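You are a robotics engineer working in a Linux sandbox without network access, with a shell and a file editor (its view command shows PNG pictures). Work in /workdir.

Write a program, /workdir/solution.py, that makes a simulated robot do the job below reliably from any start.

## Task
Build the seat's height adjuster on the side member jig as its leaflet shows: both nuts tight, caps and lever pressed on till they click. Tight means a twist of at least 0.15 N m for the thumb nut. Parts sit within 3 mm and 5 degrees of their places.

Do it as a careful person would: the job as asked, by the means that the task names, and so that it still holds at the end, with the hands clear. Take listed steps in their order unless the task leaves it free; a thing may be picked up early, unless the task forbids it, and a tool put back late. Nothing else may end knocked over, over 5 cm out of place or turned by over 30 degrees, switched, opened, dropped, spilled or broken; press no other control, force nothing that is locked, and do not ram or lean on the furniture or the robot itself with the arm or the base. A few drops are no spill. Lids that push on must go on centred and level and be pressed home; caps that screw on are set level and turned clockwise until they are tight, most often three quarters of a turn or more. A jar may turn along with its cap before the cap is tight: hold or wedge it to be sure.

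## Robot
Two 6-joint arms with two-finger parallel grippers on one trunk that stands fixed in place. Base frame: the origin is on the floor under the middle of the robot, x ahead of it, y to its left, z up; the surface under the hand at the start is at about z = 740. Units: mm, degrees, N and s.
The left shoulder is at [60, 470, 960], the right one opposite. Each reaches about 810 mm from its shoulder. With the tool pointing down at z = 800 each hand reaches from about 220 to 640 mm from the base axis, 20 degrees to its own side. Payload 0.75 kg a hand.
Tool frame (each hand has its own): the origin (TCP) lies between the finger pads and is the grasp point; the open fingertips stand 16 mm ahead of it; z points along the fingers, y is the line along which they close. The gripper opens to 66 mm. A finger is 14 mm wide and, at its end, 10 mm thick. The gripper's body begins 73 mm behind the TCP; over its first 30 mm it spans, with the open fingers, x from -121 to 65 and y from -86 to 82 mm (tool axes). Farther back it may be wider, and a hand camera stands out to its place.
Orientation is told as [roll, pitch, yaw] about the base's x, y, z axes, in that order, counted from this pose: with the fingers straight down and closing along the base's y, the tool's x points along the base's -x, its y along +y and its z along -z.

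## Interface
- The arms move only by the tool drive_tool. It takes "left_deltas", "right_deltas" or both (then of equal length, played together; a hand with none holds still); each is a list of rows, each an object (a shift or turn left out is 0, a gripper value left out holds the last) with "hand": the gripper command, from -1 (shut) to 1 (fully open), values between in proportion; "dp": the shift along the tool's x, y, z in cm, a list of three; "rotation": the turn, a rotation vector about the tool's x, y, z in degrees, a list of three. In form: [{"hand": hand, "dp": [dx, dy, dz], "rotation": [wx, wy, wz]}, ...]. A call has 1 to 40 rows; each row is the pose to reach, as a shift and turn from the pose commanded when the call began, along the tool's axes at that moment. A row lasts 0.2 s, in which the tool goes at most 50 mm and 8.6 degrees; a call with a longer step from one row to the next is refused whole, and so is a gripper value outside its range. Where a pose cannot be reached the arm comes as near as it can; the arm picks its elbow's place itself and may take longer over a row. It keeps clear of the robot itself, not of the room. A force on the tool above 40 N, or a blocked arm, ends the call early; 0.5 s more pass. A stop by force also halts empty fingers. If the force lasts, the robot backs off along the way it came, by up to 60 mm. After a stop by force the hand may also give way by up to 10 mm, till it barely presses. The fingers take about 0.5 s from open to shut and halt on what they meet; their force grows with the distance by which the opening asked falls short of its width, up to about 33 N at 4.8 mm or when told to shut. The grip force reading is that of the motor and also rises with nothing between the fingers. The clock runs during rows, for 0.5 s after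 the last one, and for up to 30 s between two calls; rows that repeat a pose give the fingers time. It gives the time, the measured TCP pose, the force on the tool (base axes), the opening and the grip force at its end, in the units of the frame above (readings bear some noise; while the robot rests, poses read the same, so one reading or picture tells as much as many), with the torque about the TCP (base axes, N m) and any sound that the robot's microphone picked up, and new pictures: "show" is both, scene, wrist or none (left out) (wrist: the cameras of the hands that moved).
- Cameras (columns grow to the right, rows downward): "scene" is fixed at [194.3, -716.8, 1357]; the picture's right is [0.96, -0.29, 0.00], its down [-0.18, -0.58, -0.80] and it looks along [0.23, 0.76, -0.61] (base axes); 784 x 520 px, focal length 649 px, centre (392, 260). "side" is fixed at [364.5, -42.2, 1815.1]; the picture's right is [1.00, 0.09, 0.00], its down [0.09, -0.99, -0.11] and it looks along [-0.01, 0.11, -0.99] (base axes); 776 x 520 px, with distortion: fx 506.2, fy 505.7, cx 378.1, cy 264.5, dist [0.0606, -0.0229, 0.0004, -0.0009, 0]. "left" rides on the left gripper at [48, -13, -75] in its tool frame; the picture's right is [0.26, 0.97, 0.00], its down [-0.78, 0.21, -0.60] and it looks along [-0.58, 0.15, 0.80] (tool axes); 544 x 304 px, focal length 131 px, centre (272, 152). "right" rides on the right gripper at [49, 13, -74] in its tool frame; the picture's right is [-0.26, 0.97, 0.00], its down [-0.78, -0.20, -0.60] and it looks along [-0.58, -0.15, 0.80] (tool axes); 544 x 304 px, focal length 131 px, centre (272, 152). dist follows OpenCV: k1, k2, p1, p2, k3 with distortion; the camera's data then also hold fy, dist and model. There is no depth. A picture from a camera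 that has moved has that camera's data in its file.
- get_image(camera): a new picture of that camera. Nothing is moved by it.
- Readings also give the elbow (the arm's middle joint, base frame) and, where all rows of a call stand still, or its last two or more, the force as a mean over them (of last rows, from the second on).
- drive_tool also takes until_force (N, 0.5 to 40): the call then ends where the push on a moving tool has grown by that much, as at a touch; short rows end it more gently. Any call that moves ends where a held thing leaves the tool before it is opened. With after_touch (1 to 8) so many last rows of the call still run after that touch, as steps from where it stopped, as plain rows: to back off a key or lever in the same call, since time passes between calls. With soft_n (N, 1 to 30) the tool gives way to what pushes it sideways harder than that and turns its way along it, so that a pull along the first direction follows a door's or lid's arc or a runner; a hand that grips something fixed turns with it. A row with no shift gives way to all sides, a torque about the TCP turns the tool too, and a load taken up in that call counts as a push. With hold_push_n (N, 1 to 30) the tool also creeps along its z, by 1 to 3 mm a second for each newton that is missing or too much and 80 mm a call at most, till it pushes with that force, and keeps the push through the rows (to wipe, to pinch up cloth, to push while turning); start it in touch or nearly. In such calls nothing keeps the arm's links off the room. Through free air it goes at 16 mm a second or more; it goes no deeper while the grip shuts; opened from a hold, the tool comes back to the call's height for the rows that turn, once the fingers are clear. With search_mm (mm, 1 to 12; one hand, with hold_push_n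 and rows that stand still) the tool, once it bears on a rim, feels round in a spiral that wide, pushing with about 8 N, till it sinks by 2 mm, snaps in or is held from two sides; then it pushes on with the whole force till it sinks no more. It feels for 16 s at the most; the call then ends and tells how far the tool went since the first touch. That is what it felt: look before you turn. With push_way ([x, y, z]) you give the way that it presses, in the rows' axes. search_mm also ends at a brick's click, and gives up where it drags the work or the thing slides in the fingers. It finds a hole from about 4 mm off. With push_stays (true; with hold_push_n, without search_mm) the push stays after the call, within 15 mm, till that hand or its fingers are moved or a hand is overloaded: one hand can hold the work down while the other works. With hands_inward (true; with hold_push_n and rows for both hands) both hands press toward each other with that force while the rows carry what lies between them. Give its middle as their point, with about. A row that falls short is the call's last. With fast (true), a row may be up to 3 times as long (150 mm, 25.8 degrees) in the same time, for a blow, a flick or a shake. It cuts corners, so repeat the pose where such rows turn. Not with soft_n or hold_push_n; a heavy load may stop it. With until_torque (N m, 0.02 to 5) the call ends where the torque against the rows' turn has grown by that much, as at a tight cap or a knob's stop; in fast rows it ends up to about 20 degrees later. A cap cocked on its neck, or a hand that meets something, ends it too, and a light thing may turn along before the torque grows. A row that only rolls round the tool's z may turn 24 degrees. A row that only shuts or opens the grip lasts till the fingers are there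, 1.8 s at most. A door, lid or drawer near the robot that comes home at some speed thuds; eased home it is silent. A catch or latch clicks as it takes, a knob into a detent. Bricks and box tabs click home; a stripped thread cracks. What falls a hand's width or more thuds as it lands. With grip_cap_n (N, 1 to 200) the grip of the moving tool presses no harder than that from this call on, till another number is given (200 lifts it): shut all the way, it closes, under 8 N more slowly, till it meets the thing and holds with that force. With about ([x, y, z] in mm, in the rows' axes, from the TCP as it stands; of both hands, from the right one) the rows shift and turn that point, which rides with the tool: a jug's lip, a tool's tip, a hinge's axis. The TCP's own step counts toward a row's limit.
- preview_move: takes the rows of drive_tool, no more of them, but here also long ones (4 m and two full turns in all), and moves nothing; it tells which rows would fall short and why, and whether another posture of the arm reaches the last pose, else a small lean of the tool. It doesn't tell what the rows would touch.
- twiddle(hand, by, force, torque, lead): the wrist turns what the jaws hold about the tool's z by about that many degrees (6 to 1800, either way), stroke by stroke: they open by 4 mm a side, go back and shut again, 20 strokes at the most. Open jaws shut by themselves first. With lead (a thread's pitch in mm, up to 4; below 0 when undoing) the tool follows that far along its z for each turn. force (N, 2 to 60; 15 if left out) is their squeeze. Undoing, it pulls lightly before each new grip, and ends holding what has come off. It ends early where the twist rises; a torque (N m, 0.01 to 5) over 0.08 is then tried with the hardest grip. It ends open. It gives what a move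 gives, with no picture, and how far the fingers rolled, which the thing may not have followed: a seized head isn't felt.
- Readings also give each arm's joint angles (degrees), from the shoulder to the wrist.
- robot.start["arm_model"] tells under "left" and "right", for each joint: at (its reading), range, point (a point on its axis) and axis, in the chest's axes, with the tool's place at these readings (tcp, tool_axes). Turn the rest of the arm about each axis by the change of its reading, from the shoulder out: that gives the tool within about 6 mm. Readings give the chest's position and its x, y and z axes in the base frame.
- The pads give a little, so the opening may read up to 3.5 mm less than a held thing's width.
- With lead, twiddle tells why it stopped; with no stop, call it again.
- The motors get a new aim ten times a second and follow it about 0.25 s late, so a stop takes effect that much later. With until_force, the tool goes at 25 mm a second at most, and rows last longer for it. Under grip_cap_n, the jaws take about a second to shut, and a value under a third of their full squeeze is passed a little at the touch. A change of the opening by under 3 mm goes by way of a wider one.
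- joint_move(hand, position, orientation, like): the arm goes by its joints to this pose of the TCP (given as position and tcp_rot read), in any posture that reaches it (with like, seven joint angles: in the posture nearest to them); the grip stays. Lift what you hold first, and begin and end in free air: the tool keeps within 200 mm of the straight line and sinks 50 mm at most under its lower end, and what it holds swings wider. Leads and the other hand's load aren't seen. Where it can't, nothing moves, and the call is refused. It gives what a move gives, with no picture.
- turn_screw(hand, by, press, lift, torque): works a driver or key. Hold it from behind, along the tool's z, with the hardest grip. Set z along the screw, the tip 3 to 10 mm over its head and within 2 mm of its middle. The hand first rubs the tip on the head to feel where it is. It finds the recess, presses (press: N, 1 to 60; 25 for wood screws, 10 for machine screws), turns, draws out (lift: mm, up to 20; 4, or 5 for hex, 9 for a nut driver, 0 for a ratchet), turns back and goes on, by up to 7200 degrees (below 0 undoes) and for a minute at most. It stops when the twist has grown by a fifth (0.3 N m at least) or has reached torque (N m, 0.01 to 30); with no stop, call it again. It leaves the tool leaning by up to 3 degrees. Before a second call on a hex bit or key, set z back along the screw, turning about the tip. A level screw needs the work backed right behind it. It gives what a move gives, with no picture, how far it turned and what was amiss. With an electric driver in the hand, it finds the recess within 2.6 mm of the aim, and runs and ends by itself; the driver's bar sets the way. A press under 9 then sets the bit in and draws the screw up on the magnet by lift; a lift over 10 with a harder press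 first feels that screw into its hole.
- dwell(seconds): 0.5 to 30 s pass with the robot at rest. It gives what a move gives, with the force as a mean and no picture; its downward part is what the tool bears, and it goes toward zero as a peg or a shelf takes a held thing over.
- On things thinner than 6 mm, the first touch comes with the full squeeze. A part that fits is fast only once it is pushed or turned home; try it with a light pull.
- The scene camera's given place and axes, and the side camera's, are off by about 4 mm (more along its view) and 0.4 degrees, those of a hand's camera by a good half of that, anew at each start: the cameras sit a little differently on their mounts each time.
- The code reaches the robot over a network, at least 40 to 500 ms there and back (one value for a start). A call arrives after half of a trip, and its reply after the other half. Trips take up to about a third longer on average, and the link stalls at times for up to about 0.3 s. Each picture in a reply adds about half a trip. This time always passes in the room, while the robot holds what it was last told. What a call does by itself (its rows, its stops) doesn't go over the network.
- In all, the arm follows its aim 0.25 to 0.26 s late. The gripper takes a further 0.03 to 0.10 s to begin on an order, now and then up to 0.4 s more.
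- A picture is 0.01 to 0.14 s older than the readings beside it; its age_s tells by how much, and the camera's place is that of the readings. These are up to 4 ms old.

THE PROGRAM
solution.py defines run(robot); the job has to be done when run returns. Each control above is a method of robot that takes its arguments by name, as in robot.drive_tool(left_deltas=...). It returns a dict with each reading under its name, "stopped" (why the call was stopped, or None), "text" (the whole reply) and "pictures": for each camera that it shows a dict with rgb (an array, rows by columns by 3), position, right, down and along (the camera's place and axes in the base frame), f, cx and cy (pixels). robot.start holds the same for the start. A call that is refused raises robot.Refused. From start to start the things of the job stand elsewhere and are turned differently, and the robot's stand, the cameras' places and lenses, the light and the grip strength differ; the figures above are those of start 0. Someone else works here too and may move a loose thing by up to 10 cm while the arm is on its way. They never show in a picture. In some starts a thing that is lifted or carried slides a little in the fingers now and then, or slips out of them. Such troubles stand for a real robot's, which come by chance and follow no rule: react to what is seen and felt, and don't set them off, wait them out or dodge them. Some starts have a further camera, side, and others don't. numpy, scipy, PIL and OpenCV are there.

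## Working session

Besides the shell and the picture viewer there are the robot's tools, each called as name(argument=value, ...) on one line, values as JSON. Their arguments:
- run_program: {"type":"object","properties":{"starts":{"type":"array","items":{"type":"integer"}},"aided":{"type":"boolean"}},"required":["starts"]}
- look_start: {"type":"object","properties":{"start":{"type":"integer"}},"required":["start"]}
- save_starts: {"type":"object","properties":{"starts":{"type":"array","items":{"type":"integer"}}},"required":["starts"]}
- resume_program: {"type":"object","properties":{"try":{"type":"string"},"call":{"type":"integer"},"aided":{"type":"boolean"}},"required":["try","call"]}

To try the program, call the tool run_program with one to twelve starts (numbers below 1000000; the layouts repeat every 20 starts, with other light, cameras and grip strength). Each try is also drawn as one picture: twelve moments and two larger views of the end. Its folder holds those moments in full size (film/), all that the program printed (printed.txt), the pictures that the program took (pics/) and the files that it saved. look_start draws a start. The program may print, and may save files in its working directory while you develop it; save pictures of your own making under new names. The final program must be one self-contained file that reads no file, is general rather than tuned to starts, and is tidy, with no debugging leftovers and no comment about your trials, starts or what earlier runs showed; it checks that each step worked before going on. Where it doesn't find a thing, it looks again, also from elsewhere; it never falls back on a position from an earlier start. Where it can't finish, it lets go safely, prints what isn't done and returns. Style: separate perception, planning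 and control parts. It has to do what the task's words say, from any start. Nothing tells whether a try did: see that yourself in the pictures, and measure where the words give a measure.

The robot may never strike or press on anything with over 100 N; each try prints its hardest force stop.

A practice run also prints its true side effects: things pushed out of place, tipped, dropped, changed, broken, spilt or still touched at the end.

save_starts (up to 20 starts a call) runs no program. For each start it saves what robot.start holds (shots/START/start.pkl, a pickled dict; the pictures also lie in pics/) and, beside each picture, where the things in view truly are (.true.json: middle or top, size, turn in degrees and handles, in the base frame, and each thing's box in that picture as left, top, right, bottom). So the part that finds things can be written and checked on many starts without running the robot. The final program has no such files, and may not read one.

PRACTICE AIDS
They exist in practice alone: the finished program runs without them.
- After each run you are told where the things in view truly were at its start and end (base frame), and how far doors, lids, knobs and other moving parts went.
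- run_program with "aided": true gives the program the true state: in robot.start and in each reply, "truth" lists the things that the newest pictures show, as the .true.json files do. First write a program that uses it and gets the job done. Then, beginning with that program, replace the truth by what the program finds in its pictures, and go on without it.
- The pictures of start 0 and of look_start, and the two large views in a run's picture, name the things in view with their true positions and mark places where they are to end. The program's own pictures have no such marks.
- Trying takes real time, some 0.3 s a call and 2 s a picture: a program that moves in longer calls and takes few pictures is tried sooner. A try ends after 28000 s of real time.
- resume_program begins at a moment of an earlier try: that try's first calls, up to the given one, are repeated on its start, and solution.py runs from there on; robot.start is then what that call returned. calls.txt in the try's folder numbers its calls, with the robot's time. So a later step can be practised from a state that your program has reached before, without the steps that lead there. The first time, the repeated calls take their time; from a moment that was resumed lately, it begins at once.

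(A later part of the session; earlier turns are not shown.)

```bash
cd /workdir; cat src/s1_shapes.py src/s2_vision.py
```

```text
# ======================================================================================
# Perception: shapes of the jig, the parts and the fingers
# ======================================================================================

def disc(x, y, radius, first=0, last=360):
    angles = np.linspace(first, last, 48, endpoint=last - first < 360) * DEG
    return np.c_[x + radius * np.cos(angles), y + radius * np.sin(angles)]


def box(x0, x1, y0, y1):
    return np.array([(x0, y0), (x1, y0), (x1, y1), (x0, y1)], float)


def hull(*outlines):
    return cv2.convexHull(np.vstack(outlines).astype(np.float32))[:, 0].astype(float)


def along_outline(outline, spacing):
    """Evenly spaced points on a closed outline, and its direction at each."""
    sides = np.roll(outline, -1, axis=0) - outline
    ends = np.r_[0, np.cumsum(np.linalg.norm(sides, axis=1))]
    count = max(8, int(ends[-1] / spacing))
    places = (np.arange(count) + 0.5) * ends[-1] / count
    index = np.searchsorted(ends, places) - 1
    directions = unit(sides[index])
    return outline[index] + directions * (places - ends[index])[:, None], directions


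class Shape:
    """Flat-topped layers on a common foot: a height map, and points on the edges to look for.

    A layer is (outline, top, edges); a later one replaces the earlier ones where it lies.
    edges names the ends of its wall that show in a picture: "rim", "foot" or both. The walls
    may begin at an overhang, above a narrower foot that does not show.
    """
    CELL = 0.25
    stance = pose()

    def __init__(self, layers, spacing=2.0, overhang=0.0):
        outlines = np.vstack([layer[0] for layer in layers])
        self.corner = outlines.min(0) - 2
        size = np.ceil((outlines.max(0) + 2 - self.corner) / self.CELL).astype(int)
        self.heights = np.zeros(size[::-1], np.float32)
        for outline, top, _ in layers:
            cells = np.round((outline - self.corner) / self.CELL * 16).astype(np.int32)
            cv2.fillPoly(self.heights, [cells], float(top), shift=4)
        self.core = cv2.erode(self.heights, np.ones((5, 5)))
        self.top = float(self.heights.max())
        points, directions = [], []
        for outline, _, edges in layers:
            places, ways = along_outline(np.asarray(outline, float), spacing)
            beside = [self.height_at(places + step * ways[:, ::-1] * (1, -1))
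                      for step in (-0.4, 0.4)]
            low, high = np.sort(beside, axis=0)
            wall = high > low + 0.1
            for name, level in (("rim", high), ("foot", np.maximum(low, overhang))):
                if name in edges:
                    points.append(np.c_[places, level][wall])
                    directions.append(np.c_[ways, 0 * level][wall])
        self.points, self.directions = np.vstack(points), np.vstack(directions)
        self.showing = len(self.points)
        self.outlines = [np.asarray(outline, float) for outline, top, _ in layers if top > 0]
        self.middle = (outlines.min(0) + outlines.max(0)) / 2
        self.radius = np.linalg.norm(outlines - self.middle, axis=1).max()

    def height_at(self, places, heights=None):
        cells = np.round((places[..., :2] - self.corner) / self.CELL).astype(int)
        rows, columns = self.heights.shape
        heights = self.heights if heights is None else heights
        return heights[cells[..., 1].clip(0, rows - 1), cells[..., 0].clip(0, columns - 1)]

    def hides(self, points, eye):
        """Which points lie behind the shape as seen from the eye, all in the shape's frame."""
        levels = np.arange(0.5, self.top, 1.0)
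        share = (levels - points[:, 2:]) / np.maximum(eye[2] - points[:, 2:], 1)
        places = points[:, None] + share[..., None] * (eye - points)[:, None]
        return ((self.height_at(places, self.core) > levels) & (share > 0)).any(1)


class ToppledNut(Shape):
    """A thumb nut that is heeled over toward x.

    Of its points those on its outline show, and those on its top face where that is in sight.
    """
    DRUMS = ((7.5, 0.2, 3.8), (10.6, 3.8, 15.7))    # radius, foot and top of collar and head

    def __init__(self, heel):
        super().__init__([(box(-8, 9, -10.6, 10.6), 21.4, "rim")])
        self.stance = pose((0, 0, 10.7), turn((0, heel, 0))) @ pose((0, 0, -8))
        ring = np.insert(disc(0, 0, 1), 2, 0, axis=1)
        points, directions = [4.1 * ring[::3] + (0, 0, 15.7)], [np.cross((0, 0, 1), ring[::3])]
        for radius, foot, top in self.DRUMS:
            for z in (foot, *np.arange(foot + 1, top, 1.4), top):
                points.append(radius * ring + (0, 0, z))
                directions.append(np.cross((0, 0, 1), ring) if z in (foot, top)
                                  else 0 * ring + (0, 0, 1))
        self.points, self.showing = carry(self.stance, np.vstack(points)), 90
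        self.directions = np.vstack(directions) @ self.stance[:3, :3].T

    def hides(self, points, eye):
        points = carry(inverse(self.stance), points)
        rays = carry(inverse(self.stance), eye) - points
        nearest = -(points * rays)[:, :2].sum(1) / (rays[:, :2] ** 2).sum(1)
        inside = np.zeros(len(points), bool)
        for radius, foot, top in self.DRUMS:
            ends = (np.array([[foot + 0.03], [top - 0.03]]) - points[:, 2]) / (rays[:, 2] + 1e-9)
            passing = points + rays * np.clip(nearest, *np.sort(ends, axis=0))[:, None]
            inside |= np.linalg.norm(passing[:, :2], axis=1) < radius - 0.03
        return inside & ~((points[:, 2] > 15.6) & (unit(rays)[:, 2] > 0.3))


# The jig's frame: origin on the table under its middle, x away from the rail, y to the front pivot.
BASE_TOP = 10.0
MEMBER_TOP = BASE_TOP + 16
LINK_TOP = MEMBER_TOP + 8.3
PIN_TOP = MEMBER_TOP + 20
RATCHET_TOP = MEMBER_TOP + 29.8
STUD_TOP = MEMBER_TOP + 40
REAR_PIN, FRONT_PIN = (30, -85), (30, 115)
REAR_RAIL_PIN, FRONT_RAIL_PIN = (-65, -115), (-65, 85)
STUDS = ((66, -6), (-6, -6))
MEMBER_OUTLINE = np.array([
    (8.7, 145.9), (4.3, 60.5), (-23.7, 20.4), (-23.7, -41.3), (-2.2, -71.0), (-2.0, -129.7),
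    (61.2, -129.6), (83.7, -60.4), (83.7, 30.8), (66.0, 70.4), (57.5, 146.1)])


def jig_shape():
    layers = [(box(-89.5, 89.5, -149.6, 149.6), BASE_TOP, "rim"),
              (box(-79.8, -50.3, -145.1, 139.9), MEMBER_TOP - 0.4, "rim"),
              (MEMBER_OUTLINE, MEMBER_TOP - 0.2, "rim"),
              (disc(35.8, 61.9, 10.9), BASE_TOP, "rim"),
              (disc(45.9, -112.1, 5.9), BASE_TOP, "rim")]
    layers += [(disc(x, y, 4.7), BASE_TOP + 0.55, "rim") for x in (-32, 82) for y in (-140, 140)]
    layers += [(box(-69, -61, y - 2.5, y + 2.5), MEMBER_TOP - 0.2, "rim")
               for y in range(-85, 48, 11)]
    for pin in (REAR_RAIL_PIN, FRONT_RAIL_PIN):
        layers += [(disc(*pin, 11.7), MEMBER_TOP + 2, "rim"), (disc(*pin, 8), MEMBER_TOP + 9, "")]
    for pin in (REAR_PIN, FRONT_PIN, REAR_RAIL_PIN, FRONT_RAIL_PIN):
        layers += [(disc(*pin, 5), PIN_TOP - 2, ""), (disc(*pin, 3.3), PIN_TOP, "rim")]
    for stud in STUDS:
        layers += [(disc(*stud, 4), STUD_TOP - 1, ""), (disc(*stud, 2.9), STUD_TOP, "rim")]
    return Shape(layers, spacing=3.5)


JIG = jig_shape()
BOTH = "rim foot"
LINK_EYES = ((-49.8, 0, 0), (49.8, 0, 0))


def link_shape(*extras):
    """A bar with an eye at either end; the origin lies midway."""
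    layers = [(box(-49.8, 49.8, -10.9, 10.9), 6, BOTH), *extras]
    for radius, top, edges in ((15.85, 6, BOTH), (8.6, 0, "rim")):
        layers += [(disc(x, 0, radius), top, edges) for x in (-49.8, 49.8)]
    return Shape(layers)


def ratchet_shape():
    layers = [(disc(0, 0, 26.7), 29.8, BOTH)]
    layers += [(hull(disc(0, 6, 10.6), disc(x, 12, 10.6)), 29.8, "rim") for x in (-36, 36)]
    layers += [(disc(x, 12, 4.65), 0, "rim") for x in (-36, 36)]
    return Shape(layers + [(box(-3.8, 3.8, -5.6, 5.6), 40.7, "rim")], overhang=11.7)


def lever_shape():
    handle = hull(*[disc(x, y, 9) for x in (74, 119) for y in (-4.7, 4.7)])
    return Shape([(box(0, 70, -9.5, 9.5), 10, BOTH), (handle, 9.5, BOTH),
                  (disc(0, 0, 18.8), 16, BOTH), (disc(0, 0, 13.3), 11, "rim"),
                  (box(-6.9, 6.9, -4.9, 4.9), 0, "rim")])


def round_shape(*steps, overhang=0.0):
    return Shape([(disc(0, 0, radius), top, edges) for radius, top, edges in steps], 1.5, overhang)


def link_grips(*places):
    return tuple((x, 0, height, yaw, 22) for x in places for height in (-1.5, 1) for yaw in (0, 180))


def sector_grips(radius, width):
    x, y = disc(-49.8, 0, radius, -107.5, -107.5)[0]
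    return tuple((x, y, height, yaw, width) for height in (-4.5, -1.5) for yaw in (72.5, -107.5))


def yellow(plan):
    return (plan.blue < -0.1) & (plan.red > 0.03) & (plan.red < 0.6)


def grey(plan):
    return ~plan.table & (plan.blue > 0.05) & (plan.red < 0.35)


@dataclass(eq=False)
class Kind:
    """A kind of part. Its frame lies at its foot."""
    name: str
    count: int
    shape: Shape
    colour: object          # picks its cells from a Plan
    grips: tuple            # (x, y, height of the fingertips, degrees of the hand's yaw, width)
    period: float = 0.0     # the turn after which it looks the same; 0 if it is round
    bulk: float = 7.0       # the height at which its outline shows best
    stored: float = 0.0     # how far above the table it is laid out
    balance: tuple = (0, 0)  # where its weight acts
    holes: tuple = ((0, 0, 0),)
    pushes: tuple = ()      # like grips: where the fingertips press it home
    sag: float = 0.0        # how far its weight may draw the arm down
    makeshifts: tuple = ()  # grips that serve to bring it within reach, but hardly to mount it
    righted: object = None  # for a toppled part: the kind that tipping it back about y makes of it
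    tipping: float = 90 * DEG   # and by how much

    @cached_property
    def spins(self):
        """The turns about its upright axis that leave it looking the same."""
        return np.array([level_pose(0, 0, 0, yaw) for yaw in
                         np.arange(0, 2 * np.pi - 0.01, self.period or 15 * DEG)])


BUSH = Kind("pivot bush", 2,
            round_shape((12, 2.3, "rim"), (8, 9, BOTH), (7, 10, ""), (5.25, 0, "rim")),
            lambda plan: (abs(plan.blue) < 0.08) & (plan.red > 0.08) & (plan.red < 0.35),
            ((0, 0, 3.6, 0, 16),), bulk=3)
CAP = Kind("retaining cap", 4, round_shape((11.8, 12.5, BOTH), (10, 14, "rim")),
           lambda plan: (plan.red > 0.45) & (plan.blue > -0.35), ((0, 0, 4.0, 0, 24),),
           pushes=((0, 0, 14, 0, 0),))
NUT = Kind("thumb nut", 2, round_shape((10.6, 16, BOTH), (4.1, 0, "rim"), overhang=4),
           lambda plan: yellow(plan) | (~plan.table & (plan.shade > 0.25) & (plan.blue < 0.05)),
           ((0, 0, 5.0, 0, 21.5),), bulk=8)
HUB_CAP = Kind("hub cap", 1, round_shape((12.8, 12.3, BOTH), (11, 14, "rim")),
               lambda plan: grey(plan) & (plan.shade > -0.35), ((0, 0, 6.5, 0, 26),),
               pushes=((0, 0, 14, 0, 0),))
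FRONT_LINK = Kind("front link", 1, link_shape(), lambda plan: grey(plan) & (plan.shade < -0.5),
                  link_grips(-12, 0, 12),
                  period=np.pi, bulk=4, stored=12, holes=LINK_EYES)
TOOTHED_LINK = Kind(
    "toothed link", 1,
    link_shape((hull(disc(-49.8, 0, 15.6), disc(-49.8, 0, 49.5, -131, -84)), 6, BOTH),
               (np.vstack([(-49.8, 0), disc(-49.8, 0, 52, -131, -84)]), 6, "")),
    yellow, link_grips(-20, -10), makeshifts=sector_grips(21, 35.5),
    period=2 * np.pi, bulk=4, stored=12, balance=(-22, -8), holes=LINK_EYES)
RATCHET = Kind("ratchet unit", 1, ratchet_shape(), grey,
               tuple((0, 0, 31, k * 90, (12, 8)[k % 2]) for k in range(4))
               + tuple((0, 0, 17, yaw + half, 53) for yaw in range(-30, 31, 15)
                       for half in (0, 180)),
               period=2 * np.pi, bulk=24, holes=((-36, 12, 0), (36, 12, 0)), sag=9)
LEVER = Kind("height lever", 1, lever_shape(), lambda plan: grey(plan) & (plan.shade < -0.15),
             tuple((x, 0, 2.5, yaw, 19) for x in (38, 50) for yaw in (0, 180))
             + tuple((0, 0, 5, yaw, 37.6) for yaw in (-30, 30, 150, 210)),
             period=2 * np.pi, balance=(50, 0),
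             pushes=tuple((0, 0, 16, yaw, 29) for yaw in range(0, 360, 15)))
KINDS = (BUSH, CAP, NUT, HUB_CAP, FRONT_LINK, TOOTHED_LINK, RATCHET, LEVER)
LYING_NUT = replace(NUT, shape=ToppledNut(90 * DEG), period=2 * np.pi, righted=NUT,
                    grips=tuple((-1, 0, 3.5, yaw, 16 if yaw % 180 else 21.5)
                                for yaw in (0, 180, 90, 270)))
HEELED_NUT = replace(LYING_NUT, shape=ToppledNut(52 * DEG), tipping=52 * DEG,
                     grips=tuple((0, 0, 4.5, yaw, 21.5) for yaw in (0, 180)))
UPTURNED_NUT = replace(NUT, shape=round_shape((10.6, 12, BOTH), (7.5, 16, ""), (4.1, 0, "rim")),
                       righted=LYING_NUT, grips=tuple((-2, 0, 1.5, yaw, 21.5) for yaw in (0, 180)))

# What a nut that is taken for one kind may turn out to be: seen from above, and from aslant.
FROM_ABOVE = {kind: (kind if kind is UPTURNED_NUT else NUT, HEELED_NUT, LYING_NUT)
              for kind in (NUT, UPTURNED_NUT, HEELED_NUT, LYING_NUT)}
FROM_ASLANT = dict.fromkeys((NUT, UPTURNED_NUT), (NUT, UPTURNED_NUT))

FINGERTIP_Z = 17.5
PINCH = np.array([1, 0, FINGERTIP_Z])
CAMERA_PLACE = {"left": (47.65, -12.6, -74.25), "right": (47.65, 12.6, -74.25)}


class Fingers:
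    """The fingers at one opening, in the tool's frame: their outline's edges, and their bulk."""

    def __init__(self, gap):
        face = gap / 2 + 0.16
        tip, heel = (7.78, face, FINGERTIP_Z), (-1.82, face, FINGERTIP_Z)
        back = (7.78, face + 2.33, FINGERTIP_Z)
        lines = ((tip, heel, 5, 0.8), (heel, (-18.09, face + 4.33, -30), 16, 0.8),
                 (back, (15.64, face + 17.81, -20), 12, 0.55))
        points = np.vstack([np.add(a, np.subtract(b, a) * np.linspace(1 / n, end, n)[:, None])
                            for a, b, n, end in lines])
        ways = np.vstack([np.tile(unit(np.subtract(b, a)), (n, 1)) for a, b, n, _ in lines])
        self.points = np.vstack([points, points * (1, -1, 1)])
        self.directions = np.vstack([ways, ways * (1, -1, 1)])
        blade = np.array([tip, heel, back, (-29, face + 7, -60), (20, face + 4, -40),
                          (20, face + 27, -42), (-29, face + 28, -60)])
        drum = np.array([(x, face + y, z) for y in (4, 42) for x, z in
                         ((28, -47), (23, -38), (5, -37), (-45, -70), (28, -66))])
        self.hulls = [hull * (1, sign, 1) for hull in (blade, drum) for sign in (1, -1)]


# ======================================================================================
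# Perception: pictures, and fitting shapes to them
# ======================================================================================

@dataclass
class Fit:
    """A shape's pose in a camera's frame, and what the picture's edges say of it."""
    pose: np.ndarray
    seen: int = 0
    agreement: float = 0.0
    information: np.ndarray = field(default_factory=lambda: np.zeros((6, 6)))
    pull: np.ndarray = field(default_factory=lambda: np.zeros(6))


class View:
    """A hand camera's picture, with the joints that were read beside it."""
    EDGE_NOISE = 0.6

    def __init__(self, picture, side, joints, gap):
        self.rgb, self.side, self.joints, self.gap = picture["rgb"], side, joints, gap
        self.focal = picture["f"]
        self.centre = np.array([picture["cx"], picture["cy"]]) - 0.5
        red, green, blue = np.moveaxis(self.rgb.astype(np.float32), 2, 0)
        self.channels = np.dstack([0.3 * red + 0.59 * green + 0.11 * blue,
                                   0.7 * (red - green), 0.5 * (blue - green)])
        self.covered = np.zeros(self.rgb.shape[:2], np.uint8)
        self.camera = None

    @cached_property
    def colours(self):
        """Logarithms relative to the green table's: shade, and tints toward red and blue."""
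        red, green, blue = np.moveaxis(np.log(self.rgb.astype(np.float32) + 4), 2, 0)
        colours = np.dstack([green, red - green, blue - green])
        samples = colours[::3, ::3][(self.covered[::3, ::3] == 0) & (green[::3, ::3] > 4)]
        greenness = -samples[:, 1] - samples[:, 2]
        table = (greenness > 0.18) & (greenness < 0.5) & (samples[:, 1] < 0.08)
        return colours - np.median(samples[table] if table.any() else samples, axis=0)

    @cached_property
    def brass(self):
        """This view with only the outlines of yellow things, without their glints."""
        yellowness = np.clip(-self.colours[..., 2], 0.15, 0.45).astype(np.float32)
        yellowness = cv2.morphologyEx(yellowness, cv2.MORPH_CLOSE, np.ones((3, 3)))
        view = copy(self)
        view.channels = np.dstack([133 * cv2.GaussianBlur(yellowness, (0, 0), 0.7)] * 3)
        return view

    def colours_at(self, pixels):
        return cv2.remap(self.colours, *np.moveaxis(pixels.astype(np.float32), 2, 0), cv2.INTER_LINEAR)

    def pixels(self, points):
        return self.focal * points[..., :2] / np.maximum(points[..., 2:], 3) + self.centre

    def cover_fingers(self, mount):
        for hull in Fingers(self.gap).hulls:
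            corners = np.round(self.pixels(carry(inverse(mount), hull))).astype(np.int32)
            cv2.fillConvexPoly(self.covered, cv2.convexHull(corners), 1)
        self.covered = cv2.dilate(self.covered, np.ones((5, 5)))

    def shows(self, points):
        """Which points of the camera's frame lie in the picture and beside the fingers."""
        size = np.array(self.covered.shape[::-1])
        places = np.round(self.pixels(points)).astype(int)
        inside = (points[..., 2] > 10) & ((places > 2) & (places < size - 3)).all(-1)
        places = places.clip(0, size - 1)
        return inside & (self.covered[places[..., 1], places[..., 0]] == 0)

    def nearest_edges(self, places, normals, reach):
        """The way along each normal to the likeliest edge, and whether there is one."""
        steps = np.arange(-reach - 1, reach + 1.01, 0.5)
        profile = 0
        for aside in (-1, 0, 1):
            line = (places + aside * normals[:, ::-1] * (-1, 1))[:, None]
            line = (line + normals[:, None] * steps[:, None]).astype(np.float32)
            profile = profile + cv2.remap(self.channels, line[..., 0], line[..., 1],
                                          cv2.INTER_CUBIC, borderMode=cv2.BORDER_REPLICATE) / 3
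        slope = np.linalg.norm(profile[:, 2:] - profile[:, :-2], axis=2)
        before, here, after, steps = slope[:, :-2], slope[:, 1:-1], slope[:, 2:], steps[2:-2]
        score = np.minimum(here, 40) ** 0.7 * np.exp(-0.5 * (steps / (0.6 * reach)) ** 2)
        score *= (here >= after) & (here > before) & (here > 4)
        best = (np.arange(len(places)), score.argmax(1))
        bend = np.minimum(before[best] - 2 * here[best] + after[best], -1e-6)
        return steps[best[1]] + 0.25 * (before[best] - after[best]) / bend, score[best] > 0

    def visible(self, shape, at, others=()):
        if isinstance(shape, Fingers):
            return np.ones(len(shape.points), bool)
        keep = self.shows(points := carry(at, shape.points))
        for other, other_at in [(shape, at), *others]:
            back = inverse(other_at)
            keep[keep] = ~other.hides(carry(back, points[keep]), back[:3, 3])
        return keep

    def fit(self, shape, expected, covariance, reaches=(4, 3, 2, 1.5), others=(), first=None):
        """Moves a shape from its expected pose onto the edges; others may hide it."""
        at, prior = expected if first is None else first, np.linalg.inv(covariance)
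        for reach in reaches:
            keep = self.visible(shape, at, others)
            if keep.sum() < 8:
                return Fit(expected)
            points = shape.points[keep]
            places = self.pixels(carry(at, points))
            ways = unit(self.pixels(carry(at, points + 0.1 * shape.directions[keep])) - places)
            normals = ways[:, ::-1] * (1, -1)
            distances, found = self.nearest_edges(places, normals, reach)
            goals = (places * normals).sum(1) + distances
            for softness in (0.6, 0.35, 0.25, 0.25):
                seen = carry(at, points)
                flat = seen[:, :2] / seen[:, 2:]
                misses = goals - ((self.focal * flat + self.centre) * normals).sum(1)
                slopes = np.c_[normals, -(flat * normals).sum(1)] * self.focal / seen[:, 2:]
                slopes = slopes @ at[:3, :3]
                slopes = np.c_[slopes, np.cross(points, slopes)]
                weights = found / (self.EDGE_NOISE * (1 + (misses / (softness * reach)) ** 2)) ** 2
                information = slopes.T @ (slopes * weights[:, None])
                pull = slopes.T @ (weights * misses)
                step = np.linalg.solve(information + prior,
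                                       pull - prior @ twist_between(expected, at))
                at = twisted(at, step)
        agreement = (found & (abs(misses) < 0.7)).mean()
        return Fit(at, len(points), agreement, information, pull - information @ step)


class Calibration:
    """How the arms and their cameras truly stand, and where the jig is, from all views so far.

    For each arm: six joint offsets, the sag of shoulder and elbow, and the twist of the camera
    on its mount. For the jig: x, y, z and yaw.
    """
    ARM_SPREAD = np.r_[np.full(6, 2 * DEG), 0.5 * DEG, 0.5 * DEG, [2.0] * 3, [0.25 * DEG] * 3]
    JIG_SPREAD = np.array([200, 200, 0.3, 10 * DEG])
    UNMODELLED = spread(0.25, 0.07)

    def __init__(self, start, kinematics):
        self.kinematics = kinematics
        self.usual = np.r_[np.zeros(28), 390, 0, TABLE_Z, 0]
        self.prior = np.diag(np.r_[self.ARM_SPREAD, self.ARM_SPREAD, self.JIG_SPREAD] ** -2.0)
        self.values, self.covariance = self.usual.copy(), np.linalg.inv(self.prior)
        self.sightings, self.mounts = [], {}
        for side in SIDES:
            picture = start["pictures"][side]
            axes = np.transpose([picture[name] for name in ("right", "down", "along")])
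            axes = Rotation.from_matrix(read_pose(start, side)[:3, :3].T @ axes).as_matrix()
            self.mounts[side] = pose(CAMERA_PLACE[side], axes)

    @staticmethod
    def span(side):
        first = 14 * SIDES.index(side)
        return slice(first, first + 14)

    @property
    def jig(self):
        return level_pose(*self.values[-4:])

    def mount(self, side):
        return twisted(self.mounts[side], self.values[self.span(side)][8:])

    def true_joints(self, side, joints):
        values = self.values[self.span(side)]
        true = joints + values[:6]
        true[..., 1:3] += values[6:8] * self.kinematics[side].leverage(joints)
        return true

    def tool(self, side, joints):
        """Where the tool truly is at these readings."""
        return self.kinematics[side].tool(self.true_joints(side, joints))

    def readings(self, side, tool):
        """The joint readings at which the tool truly has this pose."""
        wanted = joints = self.kinematics[side].joints(tool)
        for _ in range(2):
            joints = joints + wanted - self.true_joints(side, joints)
        return joints

    def predict(self, side, joints=None):
        """The jig's pose in the camera (without joints: the tool's), and its slopes."""
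        mount, slopes = self.mount(side), np.zeros((6, len(self.values)))
        arm, at = slopes[:, self.span(side)], inverse(mount)
        if joints is not None:
            kinematics, jig = self.kinematics[side], self.jig
            tool, twists = kinematics.frames(self.true_joints(side, joints))
            at = inverse(tool @ mount) @ jig
            arm[:, :6] = -adjoint(inverse(jig)) @ twists
            arm[:, 6:8] = arm[:, 1:3] * kinematics.leverage(joints)
            slopes[:3, -4:-1], slopes[5, -1] = jig[:3, :3].T, 1
        arm[:, 8:] = -adjoint(inverse(at))
        return at, slopes

    def wobble(self, side, at):
        """What the model misses in one view, as a covariance of the twist of a thing seen."""
        into = adjoint(inverse(self.mount(side) @ at))
        return into @ self.UNMODELLED @ into.T

    def expect(self, side, joints=None):
        at, slopes = self.predict(side, joints)
        return at, slopes @ self.covariance @ slopes.T + self.wobble(side, at)

    def add(self, side, joints, fit):
        blur = np.eye(6) + fit.information @ self.wobble(side, fit.pose)
        self.sightings.append((side, joints, fit.pose, np.linalg.solve(blur, fit.information),
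                               np.linalg.solve(blur, fit.pull)))
        for _ in range(3 if len(self.sightings) < 16 else 1):
            information, pull = self.prior.copy(), self.prior @ (self.usual - self.values)
            for side, joints, seen, weight, own_pull in self.sightings:
                at, slopes = self.predict(side, joints)
                miss = twist_between(at, seen)
                trust = 1 / (1 + miss @ weight @ miss / 40) if len(self.sightings) > 16 else 1
                information += trust * slopes.T @ weight @ slopes
                pull += trust * slopes.T @ (weight @ miss + own_pull)
            self.covariance = np.linalg.inv(information)
            self.values = self.values + self.covariance @ pull
```

```bash
cd /workdir; cat src/s3_find.py src/s6_survey.py; cat dev.py x9.py x14.py build.py
```

```text
# ======================================================================================
# Perception: finding things by colour
# ======================================================================================

class Plan:
    """A picture's colours as seen from straight above, true to scale at one height."""

    def __init__(self, view, height, area, cell):
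        x0, x1, y0, y1 = area
        self.cell = cell
        x, y = np.meshgrid(np.arange(x0, x1, cell), np.arange(y0, y1, cell))
        self.places = np.dstack([x, y])
        points = np.dstack([x, y, 0 * x + height])
        rays = points - view.camera[:3, 3]
        self.slant = np.linalg.norm(rays[..., :2], axis=2) / -rays[..., 2]
        points = carry(inverse(view.camera), points)
        self.valid = view.shows(points)
        self.shade, self.red, self.blue = np.moveaxis(view.colours_at(view.pixels(points)), 2, 0)
        self.table = np.hypot(self.red, self.blue) < 0.09

    def stamp(self, outlines, yaw, radius):
        """A square mask with the turned outlines filled in."""
        half = int(radius / self.cell)
        mask = np.zeros((2 * half + 1, 2 * half + 1), np.float32)
        for outline in outlines:
            cells = outline @ turn((0, 0, yaw))[:2, :2].T / self.cell + half
            cv2.fillPoly(mask, [np.round(cells * 16).astype(np.int32)], 1.0, shift=4)
        return mask

    def grown(self, mask, margin):
        size = 2 * round(margin / self.cell) + 1
        return cv2.dilate(mask, cv2.getStructuringElement(cv2.MORPH_ELLIPSE, (size, size)))

    def vote(self, evidence, stamp):
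        """For each place of the stamp, the share of it that agrees less the share that does not."""
        signed = np.where(self.valid, 2 * evidence.astype(np.float32) - 1, 0).astype(np.float32)
        return cv2.filter2D(signed, -1, stamp / abs(stamp).sum(), borderType=cv2.BORDER_CONSTANT)


def jig_guesses(view):
    """Likely poses of the jig: a grey plate on the green table, with a dark rail."""
    plan = Plan(view, TABLE_Z + BASE_TOP, (220, 580, -420, 420), 3.0)
    guesses = []
    for yaw in np.arange(-9, 10, 3) * DEG:
        plate = plan.stamp([box(-88, 88, -148, 148)], yaw, 210)
        border = plan.stamp([box(-104, 104, -168, 168)], yaw, 210) - plate
        rail = plan.stamp([box(-78, -54, -140, 140)], yaw, 210)
        score = (plan.vote(~plan.table, plate) + plan.vote(plan.table, border)
                 + 0.5 * plan.vote(plan.shade < -0.45, rail))
        best = np.unravel_index(score.argmax(), score.shape)
        guesses.append((score[best], level_pose(*plan.places[best], TABLE_Z, yaw)))
    return [guess for _, guess in sorted(guesses, key=lambda pair: -pair[0])]


def first_jig_fit(view, expected, covariance):
    """The best fit of the jig where the camera's place is only roughly known."""
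    best = Fit(expected)
    for guess in jig_guesses(view)[:4]:
        for height in (0, -12, 12):
            first = inverse(view.camera) @ raised(guess, height)
            fit = view.fit(JIG, first, covariance, (12, 10, 8, 5, 3, 2, 1.5))
            if fit.agreement * fit.seen > best.agreement * best.seen:
                best = fit
            if best.agreement > 0.88 and best.seen > 350:
                return best
    return best


def part_guesses(view, kind, foot):
    """Poses at which a patch of a part's colour has its outline, each with a score up to 1."""
    shape, (x, y, _) = kind.shape, view.camera[:3, 3]
    area = (max(215, x - 330), min(720, x + 330), y - 330, y + 330)
    plan = Plan(view, foot + kind.bulk, area, 3.0 if kind.period else 2.0)
    evidence, outlines = kind.colour(plan), [each - shape.middle for each in shape.outlines]
    yaws, scores = np.arange(0, kind.period or 0.1, 10 * DEG), []
    for yaw in yaws:
        body = plan.stamp(outlines, yaw, shape.radius + 14)
        border = plan.grown(body, 10) - plan.grown(body, 3)
        scores.append(plan.vote(evidence, body / body.sum() - border / border.sum()))
    around = plan.stamp([disc(0, 0, 36)], 0, 38) - plan.stamp([disc(0, 0, 22)], 0, 38)
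    bare = plan.vote(plan.table, around)
    plausible = bare > -0.45 if foot == TABLE_Z else bare < 0.2 * (foot != TABLE_Z + kind.stored)
    score, guesses = np.max(scores, axis=0) * (plausible & (plan.slant < 1.8)), []
    while score.max() > 0.45 and len(guesses) < kind.count + 2:
        best = np.unravel_index(score.argmax(), score.shape)
        yaw = yaws[np.argmax([each[best] for each in scores])]
        at = level_pose(*plan.places[best], foot, yaw) @ level_pose(*-shape.middle, 0)
        guesses.append((score[best], at))
        score[np.linalg.norm(plan.places - plan.places[best], axis=2) < 20] = 0
    return guesses


@dataclass(eq=False)
class Part:
    """A part as last seen: its pose, the weight of the evidence, and the pose's covariance."""
    kind: Kind
    pose: np.ndarray
    weight: float = 1.0
    doubt: np.ndarray = field(default_factory=lambda: np.zeros((6, 6)))
    agreement: float = 0.0      # of its edges with the last view of it

    @property
    def middle(self):
        return carry(self.pose, np.r_[self.kind.shape.middle, 0])

    def loosen(self, shift, angle):
        """Allows for its having moved by so many mm and degrees."""
        turning = np.ones(3) * angle * (1, 1, 1 if self.kind.period else 0.001)
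        self.doubt = self.doubt + spread(shift, turning)

    def turn_by(self, step):
        """Moves it by a pose that is given in its own frame."""
        into = adjoint(inverse(step))
        self.pose, self.doubt = self.pose @ step, into @ self.doubt @ into.T

    def overlaps(self, other):
        return np.linalg.norm(self.middle - other.middle) < 18 or any(
            b.kind.shape.height_at(carry(inverse(b.pose) @ a.pose, a.kind.shape.points)).mean() > 1
            for a, b in ((self, other), (other, self)))

    def fit(self, view, others, reaches=(4, 3, 2, 1.5)):
        """What a view makes of it: the edges' agreement, the share in sight, pose and doubt.

        Its apparent size tells little of its distance, so that is allowed to err.
        """
        shape, into = self.kind.shape, inverse(view.camera)
        at, others = into @ self.pose, [(other, into @ place) for other, place in others]
        sight = np.r_[at[:3, 3] @ at[:3, :3], 0, 0, 0] * (0.003 + 0.12 / shape.radius)
        total = self.doubt + np.outer(sight, sight)
        fit = (view.brass if self.kind is LYING_NUT else view).fit(shape, at, total, reaches, others)
        share = self.doubt @ np.linalg.inv(total)
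        gained = total - np.linalg.inv(np.linalg.inv(total) + fit.information)
        return (fit.agreement, fit.seen / shape.showing,
                twisted(self.pose, share @ twist_between(at, fit.pose)),
                self.doubt - share @ gained @ share.T)

    def shows_bore(self, view):
        """Whether a nut's bore is darker than the face round it, where this pose puts them."""
        rings = [np.insert(np.vstack([disc(0, 0, radius) for radius in radii]), 2, 16, axis=1)
                 for radii in ((1, 2.5), (5.6, 6.6))]
        points = carry(inverse(view.camera) @ self.pose @ self.kind.shape.stance, rings)
        bore, face = view.colours_at(view.pixels(points)) @ (1, 1, 0)
        return np.percentile(face, 10) - np.percentile(bore, 90) > 0.06


def detect(view, kind, foot, others):
    """The parts of a kind that stand at one height."""
    found, eye = [], view.camera[:3, 3]
    for score, guess in part_guesses(view, kind, foot):
        part = Part(kind, guess)
        part.loosen((4, 4, 0.6), (0.1, 0.1, 5))
        agreement, in_sight, part.pose, _ = part.fit(view, others)
        part.weight = score * agreement ** 2 * min(1, 250 / np.linalg.norm(part.middle - eye))
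        if part.weight > 0.2 and in_sight > 0.35:
            found.append(part)
    return found


class Scene:
    """What lies where: the loose parts, the mounted ones, and where bare table was seen."""
    AREA, CELL = (180, 800, -720, 600), 2.0

    def __init__(self, calibration):
        self.calibration = calibration
        self.loose, self.mounted = [], []
        x0, x1, y0, y1 = self.AREA
        self.places = np.dstack(np.meshgrid(np.arange(x0, x1, self.CELL),
                                            np.arange(y0, y1, self.CELL)))
        self.table = np.zeros(self.places.shape[:2], bool)
        self.pad = self.table.copy()

    def things(self, without=None):
        return [(JIG, self.calibration.jig)] + [
            (part.kind.shape, part.pose) for part in self.loose + self.mounted if part is not without]

    def loose_of(self, kind):
        return [part for part in self.loose if part.kind.name == kind.name]

    def local(self, at):
        """The map's cells in the frame of a level pose."""
        return (self.places - at[:2, 3]) @ at[:2, :2]

    def track(self, part, view, reaches=(4, 3, 2, 1.5)):
        """Refines a part's pose; tells whether the view shows it there."""
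        part.loosen(0.3, 0.1)
        part.agreement, in_sight, at, doubt = part.fit(view, self.things(part), reaches)
        if part.agreement > 0.45 and in_sight > 0.12:
            part.pose, part.doubt = at, doubt
            return True
        return False

    def best_fit(self, kind, guesses, view, shift, angle, favour=0.0):
        """The part that fits a view best near one of these poses; the first may be favoured."""
        parts = [Part(kind, guess) for guess in guesses]
        for part in parts:
            part.loosen(shift, angle)
            agreement, in_sight, part.pose, part.doubt = part.fit(view, self.things())
            part.agreement = agreement * (in_sight > 0.12)
        return max(parts, key=lambda part: part.agreement + favour * (part is parts[0]))

    def best_posture(self, kind, at, view, postures):
        """The part that fits a view best about a pose. A nut may have toppled: its bore tells how."""
        doubt = (3, 3, 0.4), (0.1, 0.1, 10)
        if kind not in postures:
            return self.best_fit(kind, [at], view, *doubt)
        parts = [self.best_fit(each, [at @ spin], view, *doubt)
                 for each in postures[kind] for spin in NUT.spins[::2 if each.period else 24]]

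        def score(part):
            bore = 0 if part.kind is LYING_NUT else 0.2 if part.shows_bore(view) else -0.4
            return part.agreement + bore + 0.04 * (part.kind is kind)

        note('   postures', *[max(score(part) for part in parts if part.kind is each) for each in postures[kind]])
        return max(parts, key=score)

    def refit(self, part, view, postures):
        """Takes a loose part's pose afresh from a view; gives the part, or None if it isn't there."""
        self.loose.remove(part)
        part.loosen((2, 2, 0.3), (0.1, 0.1, 2))
        there = self.track(part, view)
        if part.kind in postures and part.pose[2, 3] < TABLE_Z + PIN_TOP:
            best = self.best_posture(part.kind, part.pose, view, postures)
            if best.agreement > 0.48 and (best.kind is not part.kind or best.kind.period or not there):
                part, there = best, True
        if not there:
            return None
        self.loose.append(part)
        return part

    def jig_as_seen(self, view, *held):
        """The jig's pose for the arm in the posture of this view."""
        into = inverse(view.camera)
        others = self.things()[1:] + [(part.kind.shape, part.pose) for part in held]
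        expected, covariance = self.calibration.expect(view.side, view.joints)
        fit = view.fit(JIG, expected, 4 * covariance,
                       others=[(shape, into @ at) for shape, at in others])
        note('   jig', fit.seen, fit.agreement, (view.camera @ fit.pose - self.calibration.jig)[:3, 3])
        return view.camera @ fit.pose if fit.agreement > 0.6 else self.calibration.jig

    def is_gone(self, part, view):
        ray = part.middle - view.camera[:3, 3]
        if np.linalg.norm(ray) > 340 or np.hypot(*ray[:2]) > -1.2 * ray[2]:
            return False
        trial = Part(part.kind, part.pose)
        trial.loosen((2.5, 2.5, 0.6), (0.1, 0.1, 2))
        agreement, in_sight, _, _ = trial.fit(view, self.things(part))
        return in_sight > 0.5 and agreement < 0.45

    def update(self, view):
        """Takes in all that a view shows of the table."""
        plan = Plan(view, TABLE_Z, self.AREA, self.CELL)
        table = (plan.valid & plan.table & (plan.slant < 2.2)).astype(np.uint8)
        self.table |= cv2.morphologyEx(table, cv2.MORPH_OPEN, np.ones((3, 3))) > 0
        self.loose = [part for part in self.loose if not self.is_gone(part, view)]
        jig = [(JIG, self.calibration.jig)]
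        for kind in KINDS:
            for height in {0, kind.stored}:
                for part in detect(view, kind, TABLE_Z + height, jig):
                    if not JIG.height_at(carry(inverse(self.calibration.jig), part.middle)):
                        self.admit(part)

    def comb(self, kind, view):
        """Looks harder for a part that was lost: it may have toppled, or lie on the jig."""
        for foot in TABLE_Z + np.array([0, BASE_TOP, MEMBER_TOP, LINK_TOP, RATCHET_TOP]):
            for _, guess in part_guesses(view, kind, foot):
                near = np.linalg.norm(guess[:3, 3] - view.camera[:3, 3]) < 260
                if near and abs(self.level_under(Part(kind, guess)) - foot) < 3:
                    part = self.best_posture(kind, guess, view, FROM_ABOVE)
                    part.weight = 0.5 * part.agreement
                    if part.agreement > (0.7 if foot == TABLE_Z else 0.78):
                        self.admit(part)

    def level_under(self, part):
        """How high the known things stand under a part."""
        points = (carry(part.pose, part.kind.shape.points) * 2 + part.middle) / 3
        tops = [np.where(own > 0, own + at[2, 3], TABLE_Z) for shape, at in self.things()
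                for own in [shape.height_at(carry(inverse(at), points))]]
        return np.percentile(np.max(tops, axis=0), 70)

    def admit(self, new):
        """Keeps the best supported parts that can lie side by side."""
        rivals = [part for part in self.loose if part.overlaps(new)]
        if any(part.weight >= new.weight for part in rivals):
            return
        self.loose = [part for part in self.loose if part not in rivals] + [new]
        alike = self.loose_of(new.kind)
        mounted = sum(part.kind.name == new.kind.name for part in self.mounted)
        if len(alike) + mounted > new.kind.count:
            self.loose.remove(min(alike, key=lambda part: part.weight))

    def vacate(self, part):
        """Notes what a part leaves behind when it is lifted: bare table, or its pad."""
        self.loose.remove(part)
        self.table, self.pad = self.ground([part])

    def ground(self, parts):
        """The cells of the table and of the links' pad, with those under these parts."""
        table, pad = self.table.copy(), self.pad.copy()
        for part in parts:
            local, height = self.local(part.pose), part.pose[2, 3] - TABLE_Z
            if height < 5:
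                under = (part.kind.shape.height_at(local) > 0).astype(np.uint8)
                table |= cv2.dilate(under, np.ones((7, 7))) > 0
            elif part.kind.stored and height < part.kind.stored + 5:
                pad |= (abs(local) < (105, 68)).all(2)
        return table, pad


class Surveyor:
    """Takes the hand cameras round to calibrate the arms and to find the parts."""
    JIG_VIEWS = ((10, 60, 900, -20, 0), (-30, -20, 870, -75, 0), (-10, 40, 860, -50, 20),
                 (20, 60, 850, 50, 0))
    TABLE_VIEWS = ((330, 90, 930, 0), (330, 300, 930, 0), (530, 300, 940, 0), (520, 110, 930, 12))

    def __init__(self, rig, scene):
        self.rig, self.scene, self.calibration = rig, scene, rig.calibration

    def sight_jig(self, view, first=False):
        """Adds what a view shows of the jig to the calibration."""
        expected, covariance = self.calibration.expect(view.side, view.joints)
        if first:
            fit = first_jig_fit(view, expected, covariance)
        else:
            into = inverse(view.camera)
            others = [(shape, into @ at) for shape, at in self.scene.things()[1:]]
            fit = view.fit(JIG, expected, covariance, (8, 6, 4, 3, 2, 1.5), others)
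        good = fit.agreement > 0.7 and fit.seen > 100
        if good:
            self.calibration.add(view.side, view.joints, fit)
            view.camera = (self.calibration.tool(view.side, view.joints)
                           @ self.calibration.mount(view.side))
        return good

    def sight_fingers(self, view):
        expected, covariance = self.calibration.expect(view.side)
        fingers = Fingers(view.gap)
        fits = [view.fit(fingers, expected, covariance, (6, 4, 3, 2, 1.5),
                         first=twisted(expected, np.array([x, y, 0, 0, 0, 0.0])))
                for x in (0, -3, 3) for y in (0, -3, 3)]
        fit = max(fits, key=lambda each: each.agreement)
        if fit.agreement > 0.8:
            self.calibration.add(view.side, None, fit)
        return fit.agreement > 0.8

    def calibrate(self, arm):
        """Finds the jig with one arm and looks at it from several sides."""
        for x, y, z in ((420, 70, 950), (380, -30, 970), (400, 170, 970), (440, 20, 1000)):
            arm.move(hand_pose(x, y * arm.sign, z, 15 * DEG * arm.sign), gap=66)
            view = arm.look()
            if self.sight_jig(view, first=True):
                break
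        else:
            raise Trouble("the jig was not found")
        views = [view]
        for x, y, z, yaw, tilt in self.JIG_VIEWS:
            jig_x, jig_y, _ = self.calibration.jig[:3, 3]
            arm.move(hand_pose(jig_x + x, jig_y + y * arm.sign, z, yaw * DEG * arm.sign, tilt * DEG))
            views.append(arm.look())
            self.sight_jig(views[-1])
        if not sum(self.sight_fingers(view) for view in views[:3]):
            raise Trouble(f"the {arm.side} fingers were not recognised")
        return views

    def scan(self, arm, shift=(0, 0), yaw=0.0):
        """Looks over the arm's half of the table."""
        views, jig_y = [], self.calibration.jig[1, 3]
        for x, y, z, tilt in self.TABLE_VIEWS:
            arm.move(hand_pose(x + shift[0], jig_y + (y + shift[1]) * arm.sign, z,
                               yaw * arm.sign, tilt * DEG), gap=66)
            views.append(arm.look())
            if abs(y) < 200:
                self.sight_jig(views[-1])
        return views

    def search(self, kind, near):
        """Looks for one more part of a kind: round a place first, then all over the table."""
        known = len(self.scene.loose_of(kind))

        def found(views, *readers):
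            for reader in readers:
                for view in views:
                    reader(view)
                if len(self.scene.loose_of(kind)) > known:
                    return True
            return False

        def comb(view):
            self.scene.comb(kind, view)

        views, sides = [], sorted(SIDES, key=lambda side: np.linalg.norm(
            self.rig.arms[side].kinematics.shoulder - near))
        for x, y, yaw in ((-60, 0, 0), (-40, 70, -35), (-40, -70, 35), (40, 0, 0), (110, 0, 0)):
            arm = self.rig.use(sides[0])
            tool = hand_pose(np.clip(near[0] + x, 290, 560), near[1] + y, 870, yaw * DEG)
            arm.move(arm.aloft(arm.tool), tool, gap=66)
            views.append(arm.look())
            if found(views[-1:], self.scene.update):
                return
        if found(views, comb):
            return
        for shift, yaw in (((0, 0), 0), ((-40, 90), 40 * DEG), ((30, -60), -30 * DEG)):
            for side in sides:
                if found(self.scan(self.rig.use(side), shift, yaw), self.scene.update, comb):
                    return
        raise Hopeless(f"a {kind.name} is missing")

    def survey(self):
        views = []
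        for side in SIDES:
            arm = self.rig.use(side)
            views += self.calibrate(arm) + self.scan(arm)
        for view in views:
            view.camera = (self.calibration.tool(view.side, view.joints)
                           @ self.calibration.mount(view.side))
            self.scene.update(view)
# ---- development hooks
import pickle as _pickle, time as _time
ALL=KINDS+(LYING_NUT,UPTURNED_NUT,HEELED_NUT)
def kind_no(k): return [each.shape for each in ALL].index(k.shape)
LOG=[];_T0=_time.time()
def note(*a):
    with open('notes.txt','a') as f: print(len(LOG),*[np.round(x,2) if isinstance(x,(np.ndarray,float,np.floating)) else x for x in a],file=f)
np.set_printoptions(precision=2,suppress=True,linewidth=200)
_call=Rig.call;NCALL=[0]
def _logged(self,control,**k):
    r=_call(self,control,**k);NCALL[0]+=1
    LOG.append(dict(kind='call',n=NCALL[0],control=control,args=k,reply={a:b for a,b in r.items() if a not in('pictures',)}));return r
Rig.call=_logged
_look=Arm.look
def _looked(self):
    v=_look(self);v.index=len(LOG)
    LOG.append(dict(kind='view',n=NCALL[0],side=self.side,picture=dict(rgb=v.rgb,f=v.focal,cx=v.centre[0]+.5,cy=v.centre[1]+.5),joints=v.joints,gap=v.gap,camera=v.camera,values=self.calibration.values.copy()));return v
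Arm.look=_looked
_pic=Rig.picture
def _counted(self,side): NCALL[0]+=1;return _pic(self,side)
Rig.picture=_counted
def save(rig):
    st=dict(rig.robot.start);st['pictures']={k:{a:b for a,b in p.items() if a!='rgb'} for k,p in st.get('pictures',{}).items()}
    for e in LOG:
        if e['kind']=='view' and e['picture']['rgb'].ndim==3: e['picture']=dict(e['picture'],rgb=cv2.imencode('.png',e['picture']['rgb'])[1].ravel())
    _pickle.dump(dict(log=LOG,start=st,values=rig.calibration.values,sightings=rig.calibration.sightings),open('log.pkl','wb'));note('wall',_time.time()-_T0,'t',rig.reply['t'])
_track=Scene.track
def _tracked(self,part,view,*a):
    p0=part.pose.copy();t=Part(part.kind,p0,1,part.doubt.copy());t.loosen(.3,.1);ag,sh,at,_=t.fit(view,self.things(part),*a);ok=_track(self,part,view,*a);d=twist_between(p0,at)
    LOG[view.index].setdefault('parts',[]).append((kind_no(part.kind),inverse(view.camera)@at))
    note('  track',view.index,part.kind.name,ok,ag,sh,d[:3],d[3:]/DEG,'z',at[2,3]-TABLE_Z,'gap',view.gap);return ok
Scene.track=_tracked
import base64 as _b64,zlib as _zl
def checkpoint(job,tag):
    C=job.rig.calibration;S=job.scene;pp=lambda L:[(kind_no(p.kind),p.pose,p.weight,p.doubt) for p in L]
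    st=dict(call=NCALL[0],start={k:v for k,v in START[0].items() if k!='pictures'},pictures={h:{a:b for a,b in START[0]['pictures'][h].items() if a!='rgb'} for h in SIDES},active=job.rig.active.side,values=C.values,cov=C.covariance,sightings=C.sightings,loose=pp(S.loose),mounted=pp(S.mounted),table=np.packbits(S.table),pad=np.packbits(S.pad),arms={h:(a.command,a.parked) for h,a in job.rig.arms.items()})
    open(f'ck_{tag}.txt','w').write(_b64.b64encode(_zl.compress(_pickle.dumps(st))).decode());note('CHECKPOINT',tag,'call',NCALL[0])
START=[None]
class _Resumed:
    def __init__(s,robot,start): s._r=robot;s.start=start
    def __getattr__(s,k): return getattr(s._r,k)
def make_job(robot):
    if 'STATE' not in globals(): START[0]=robot.start;return Job(robot)
    st=_pickle.loads(_zl.decompress(_b64.b64decode(STATE)));s0=START[0]=st['start']
    s0['pictures']=st['pictures']
    job=Job(_Resumed(robot,s0));job.rig.reply=robot.start if 'left_position' in robot.start else robot.dwell(seconds=.5)
    C=job.rig.calibration;S=job.scene;C.values,C.covariance,C.sightings=st['values'],st['cov'],st['sightings'];NCALL[0]=st['call']
    S.loose,S.mounted=[[Part(ALL[k],*r) for k,*r in st[n]] for n in('loose','mounted')]
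    S.table,S.pad=[np.pad(u:=np.unpackbits(st[n]).reshape(S.table.shape[0],-1)>0,((0,0),(S.table.shape[1]-u.shape[1],0))) for n in('table','pad')]
    job.rig.active=job.rig.arms[st['active']]
    for h,a in job.rig.arms.items(): a.command,a.parked=st['arms'][h]
    return job
def extra(r): return [l for l in r['text'].split('\n') if not l.startswith(('t:','left_','right_','chest','left joints','right joints'))]
def run(robot):
    job=make_job(robot)
    try:
        if 'STATE' not in globals(): job.surveyor.survey()
        del job.to_do[:len(job.scene.mounted)]
        while job.to_do:
            checkpoint(job,len(job.scene.mounted));job.mount(job.to_do[0]);job.to_do.pop(0)
    except Trouble as t: note('GAVE UP',t)
    finally:
        save(job.rig)
    job.finish()
def tipped(job,part,angle,rng,height=1):
    """lay an upright nut down turned by angle about y (dev only)"""
    kind=replace(NUT,righted=LYING_NUT,grips=UPTURNED_NUT.grips,tipping=angle*DEG);part.kind=kind
    P=Planner(job.scene,part);leg=P.righting();note('TOPPLE',angle,leg.cost,leg.becomes is not None)
    if leg.becomes is None or np.isinf(leg.cost): part.kind=NUT;raise Trouble('no way')
    H=job.handler;H.find=lambda p,v:p;H.confirm=lambda p,v:0
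    try: H.put_down(H.pick(part,leg))
    finally: del H.find,H.confirm
    return job.scene.loose[-1]
def overturn(job,part):
    """tip a lying nut on to its head"""
    S=job.scene;arm=job.rig.active;arm.move(arm.aloft(arm.tool),arm.aloft(hand_pose(part.middle[0]+30,part.middle[1],830)),gap=66);p=S.refit(part,arm.look(),FROM_ABOVE)
    if p is None: raise Trouble('lost')
    note('NOW',kind_no(p.kind),p.agreement,yaw_of(p.pose)/DEG)
    if p.kind is not LYING_NUT: return p
    p.pose=p.pose@level_pose(0,0,0,np.pi);p.kind=replace(LYING_NUT,righted=UPTURNED_NUT)
    leg=Planner(S,p).righting();note('TOPPLE2',leg.cost,leg.becomes is not None)
    if np.isinf(leg.cost): return p
    H=job.handler;H.find=lambda p,v:p;H.confirm=lambda p,v:0;H.watch=lambda l:0
    try: H.put_down(H.pick(p,leg))
    finally: del H.find,H.confirm,H.watch
    return S.loose[-1]
def rescue(job,near):
    job.last_seen=near;job.failures=0
    for _ in range(12):
        try:
            if job.lacks(NUT): job.surveyor.search(NUT,job.last_seen)
            part=min((p for p in job.scene.loose_of(NUT) if np.linalg.norm(p.middle-OTHER[0])>15),key=lambda p:np.linalg.norm(p.middle-job.last_seen));job.last_seen=part.middle
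            note('PART',{2:'up',8:'lying',9:'upturned',10:'heeled'}[kind_no(part.kind)],part.middle,yaw_of(part.pose)/DEG,part.agreement)
            P=Planner(job.scene,part,failures=job.failures);leg=P.righting() if part.kind.righted else P.in_place()
            if np.isinf(leg.cost): raise Trouble('no grasp')
            note('LEG',leg.side,leg.cost,np.arccos(-leg.picking[2,2])/DEG,leg.becomes is not None,None if leg.rest is None else leg.rest[:3,3])
            if not part.kind.righted: P.nearest_rest(leg,hand_pose(420,job.rig.calibration.jig[1,3]+(230 if leg.side=='left' else -230),760))
            kind=part.kind;job.handler.put_down(job.handler.pick(part,leg));job.last_seen=job.scene.loose[-1].middle
            if kind is NUT: note('RESCUED',job.rig.reply['t']);return job.scene.loose[-1]
        except Hopeless: raise
        except Trouble as t: note('TROUBLE',t);job.failures+=1;job.handler.free_hand(NUT_SEATS[0])
    raise Trouble('not rescued')
OTHER=[None]
def run(robot):
    job=make_job(robot);S=job.scene
    try:
        job.surveyor.survey();rng=np.random.default_rng(int(robot.start['left_position'][0]*10))
        p,b=sorted(S.loose_of(NUT),key=lambda p:Planner(S,p).in_place().cost);OTHER[0]=b.middle
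        for test in rng.permutation(['heel','over','edge','gap']):
            note('TEST',test)
            try:
                if test=='heel': p=tipped(job,p,54,rng)
                elif test=='over': p=overturn(job,tipped(job,p,90,rng))
                else:
                    spot=(rng.uniform(-40,60),-151.5,8) if test=='edge' else (rng.uniform(-20,10),rng.uniform(-110,-85),26)
                    P=Planner(S,p);rest=job.rig.calibration.jig@level_pose(*spot)
                    l2=P.leg(p.pose,P.ways,P.way_prices,raised(rest,8),15);l2.rest=raised(rest,3);note('ONJIG',l2.cost,rest[:3,3])
                    if np.isinf(l2.cost): continue
                    job.handler.put_down(job.handler.pick(p,l2));p=S.loose[-1]
            except Trouble as t: note('SETUP',t);job.handler.free_hand(NUT_SEATS[0])
            S.loose=[q for q in S.loose if q.kind.name!=NUT.name or np.linalg.norm(q.middle-OTHER[0])<15];p=rescue(job,p.middle+(-20,20,0))
    except Trouble as t: note('GAVE UP',t)
    finally: save(job.rig)
    job.to_do=[];job.finish()
import sys,glob
def core(upto='9'): return ''.join(open(f).read() for f in sorted(glob.glob('/workdir/src/s*.py')) if f.split('/')[-1][1]<=upto)
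if __name__=='__main__':
    open('/workdir/core.py','w').write(core())
    open('/workdir/solution.py','w').write(core()+''.join('\n\n'+(f'STATE="{open(f).read()}"' if f.endswith('.txt') else open(f).read()) for f in sys.argv[1:]))
```

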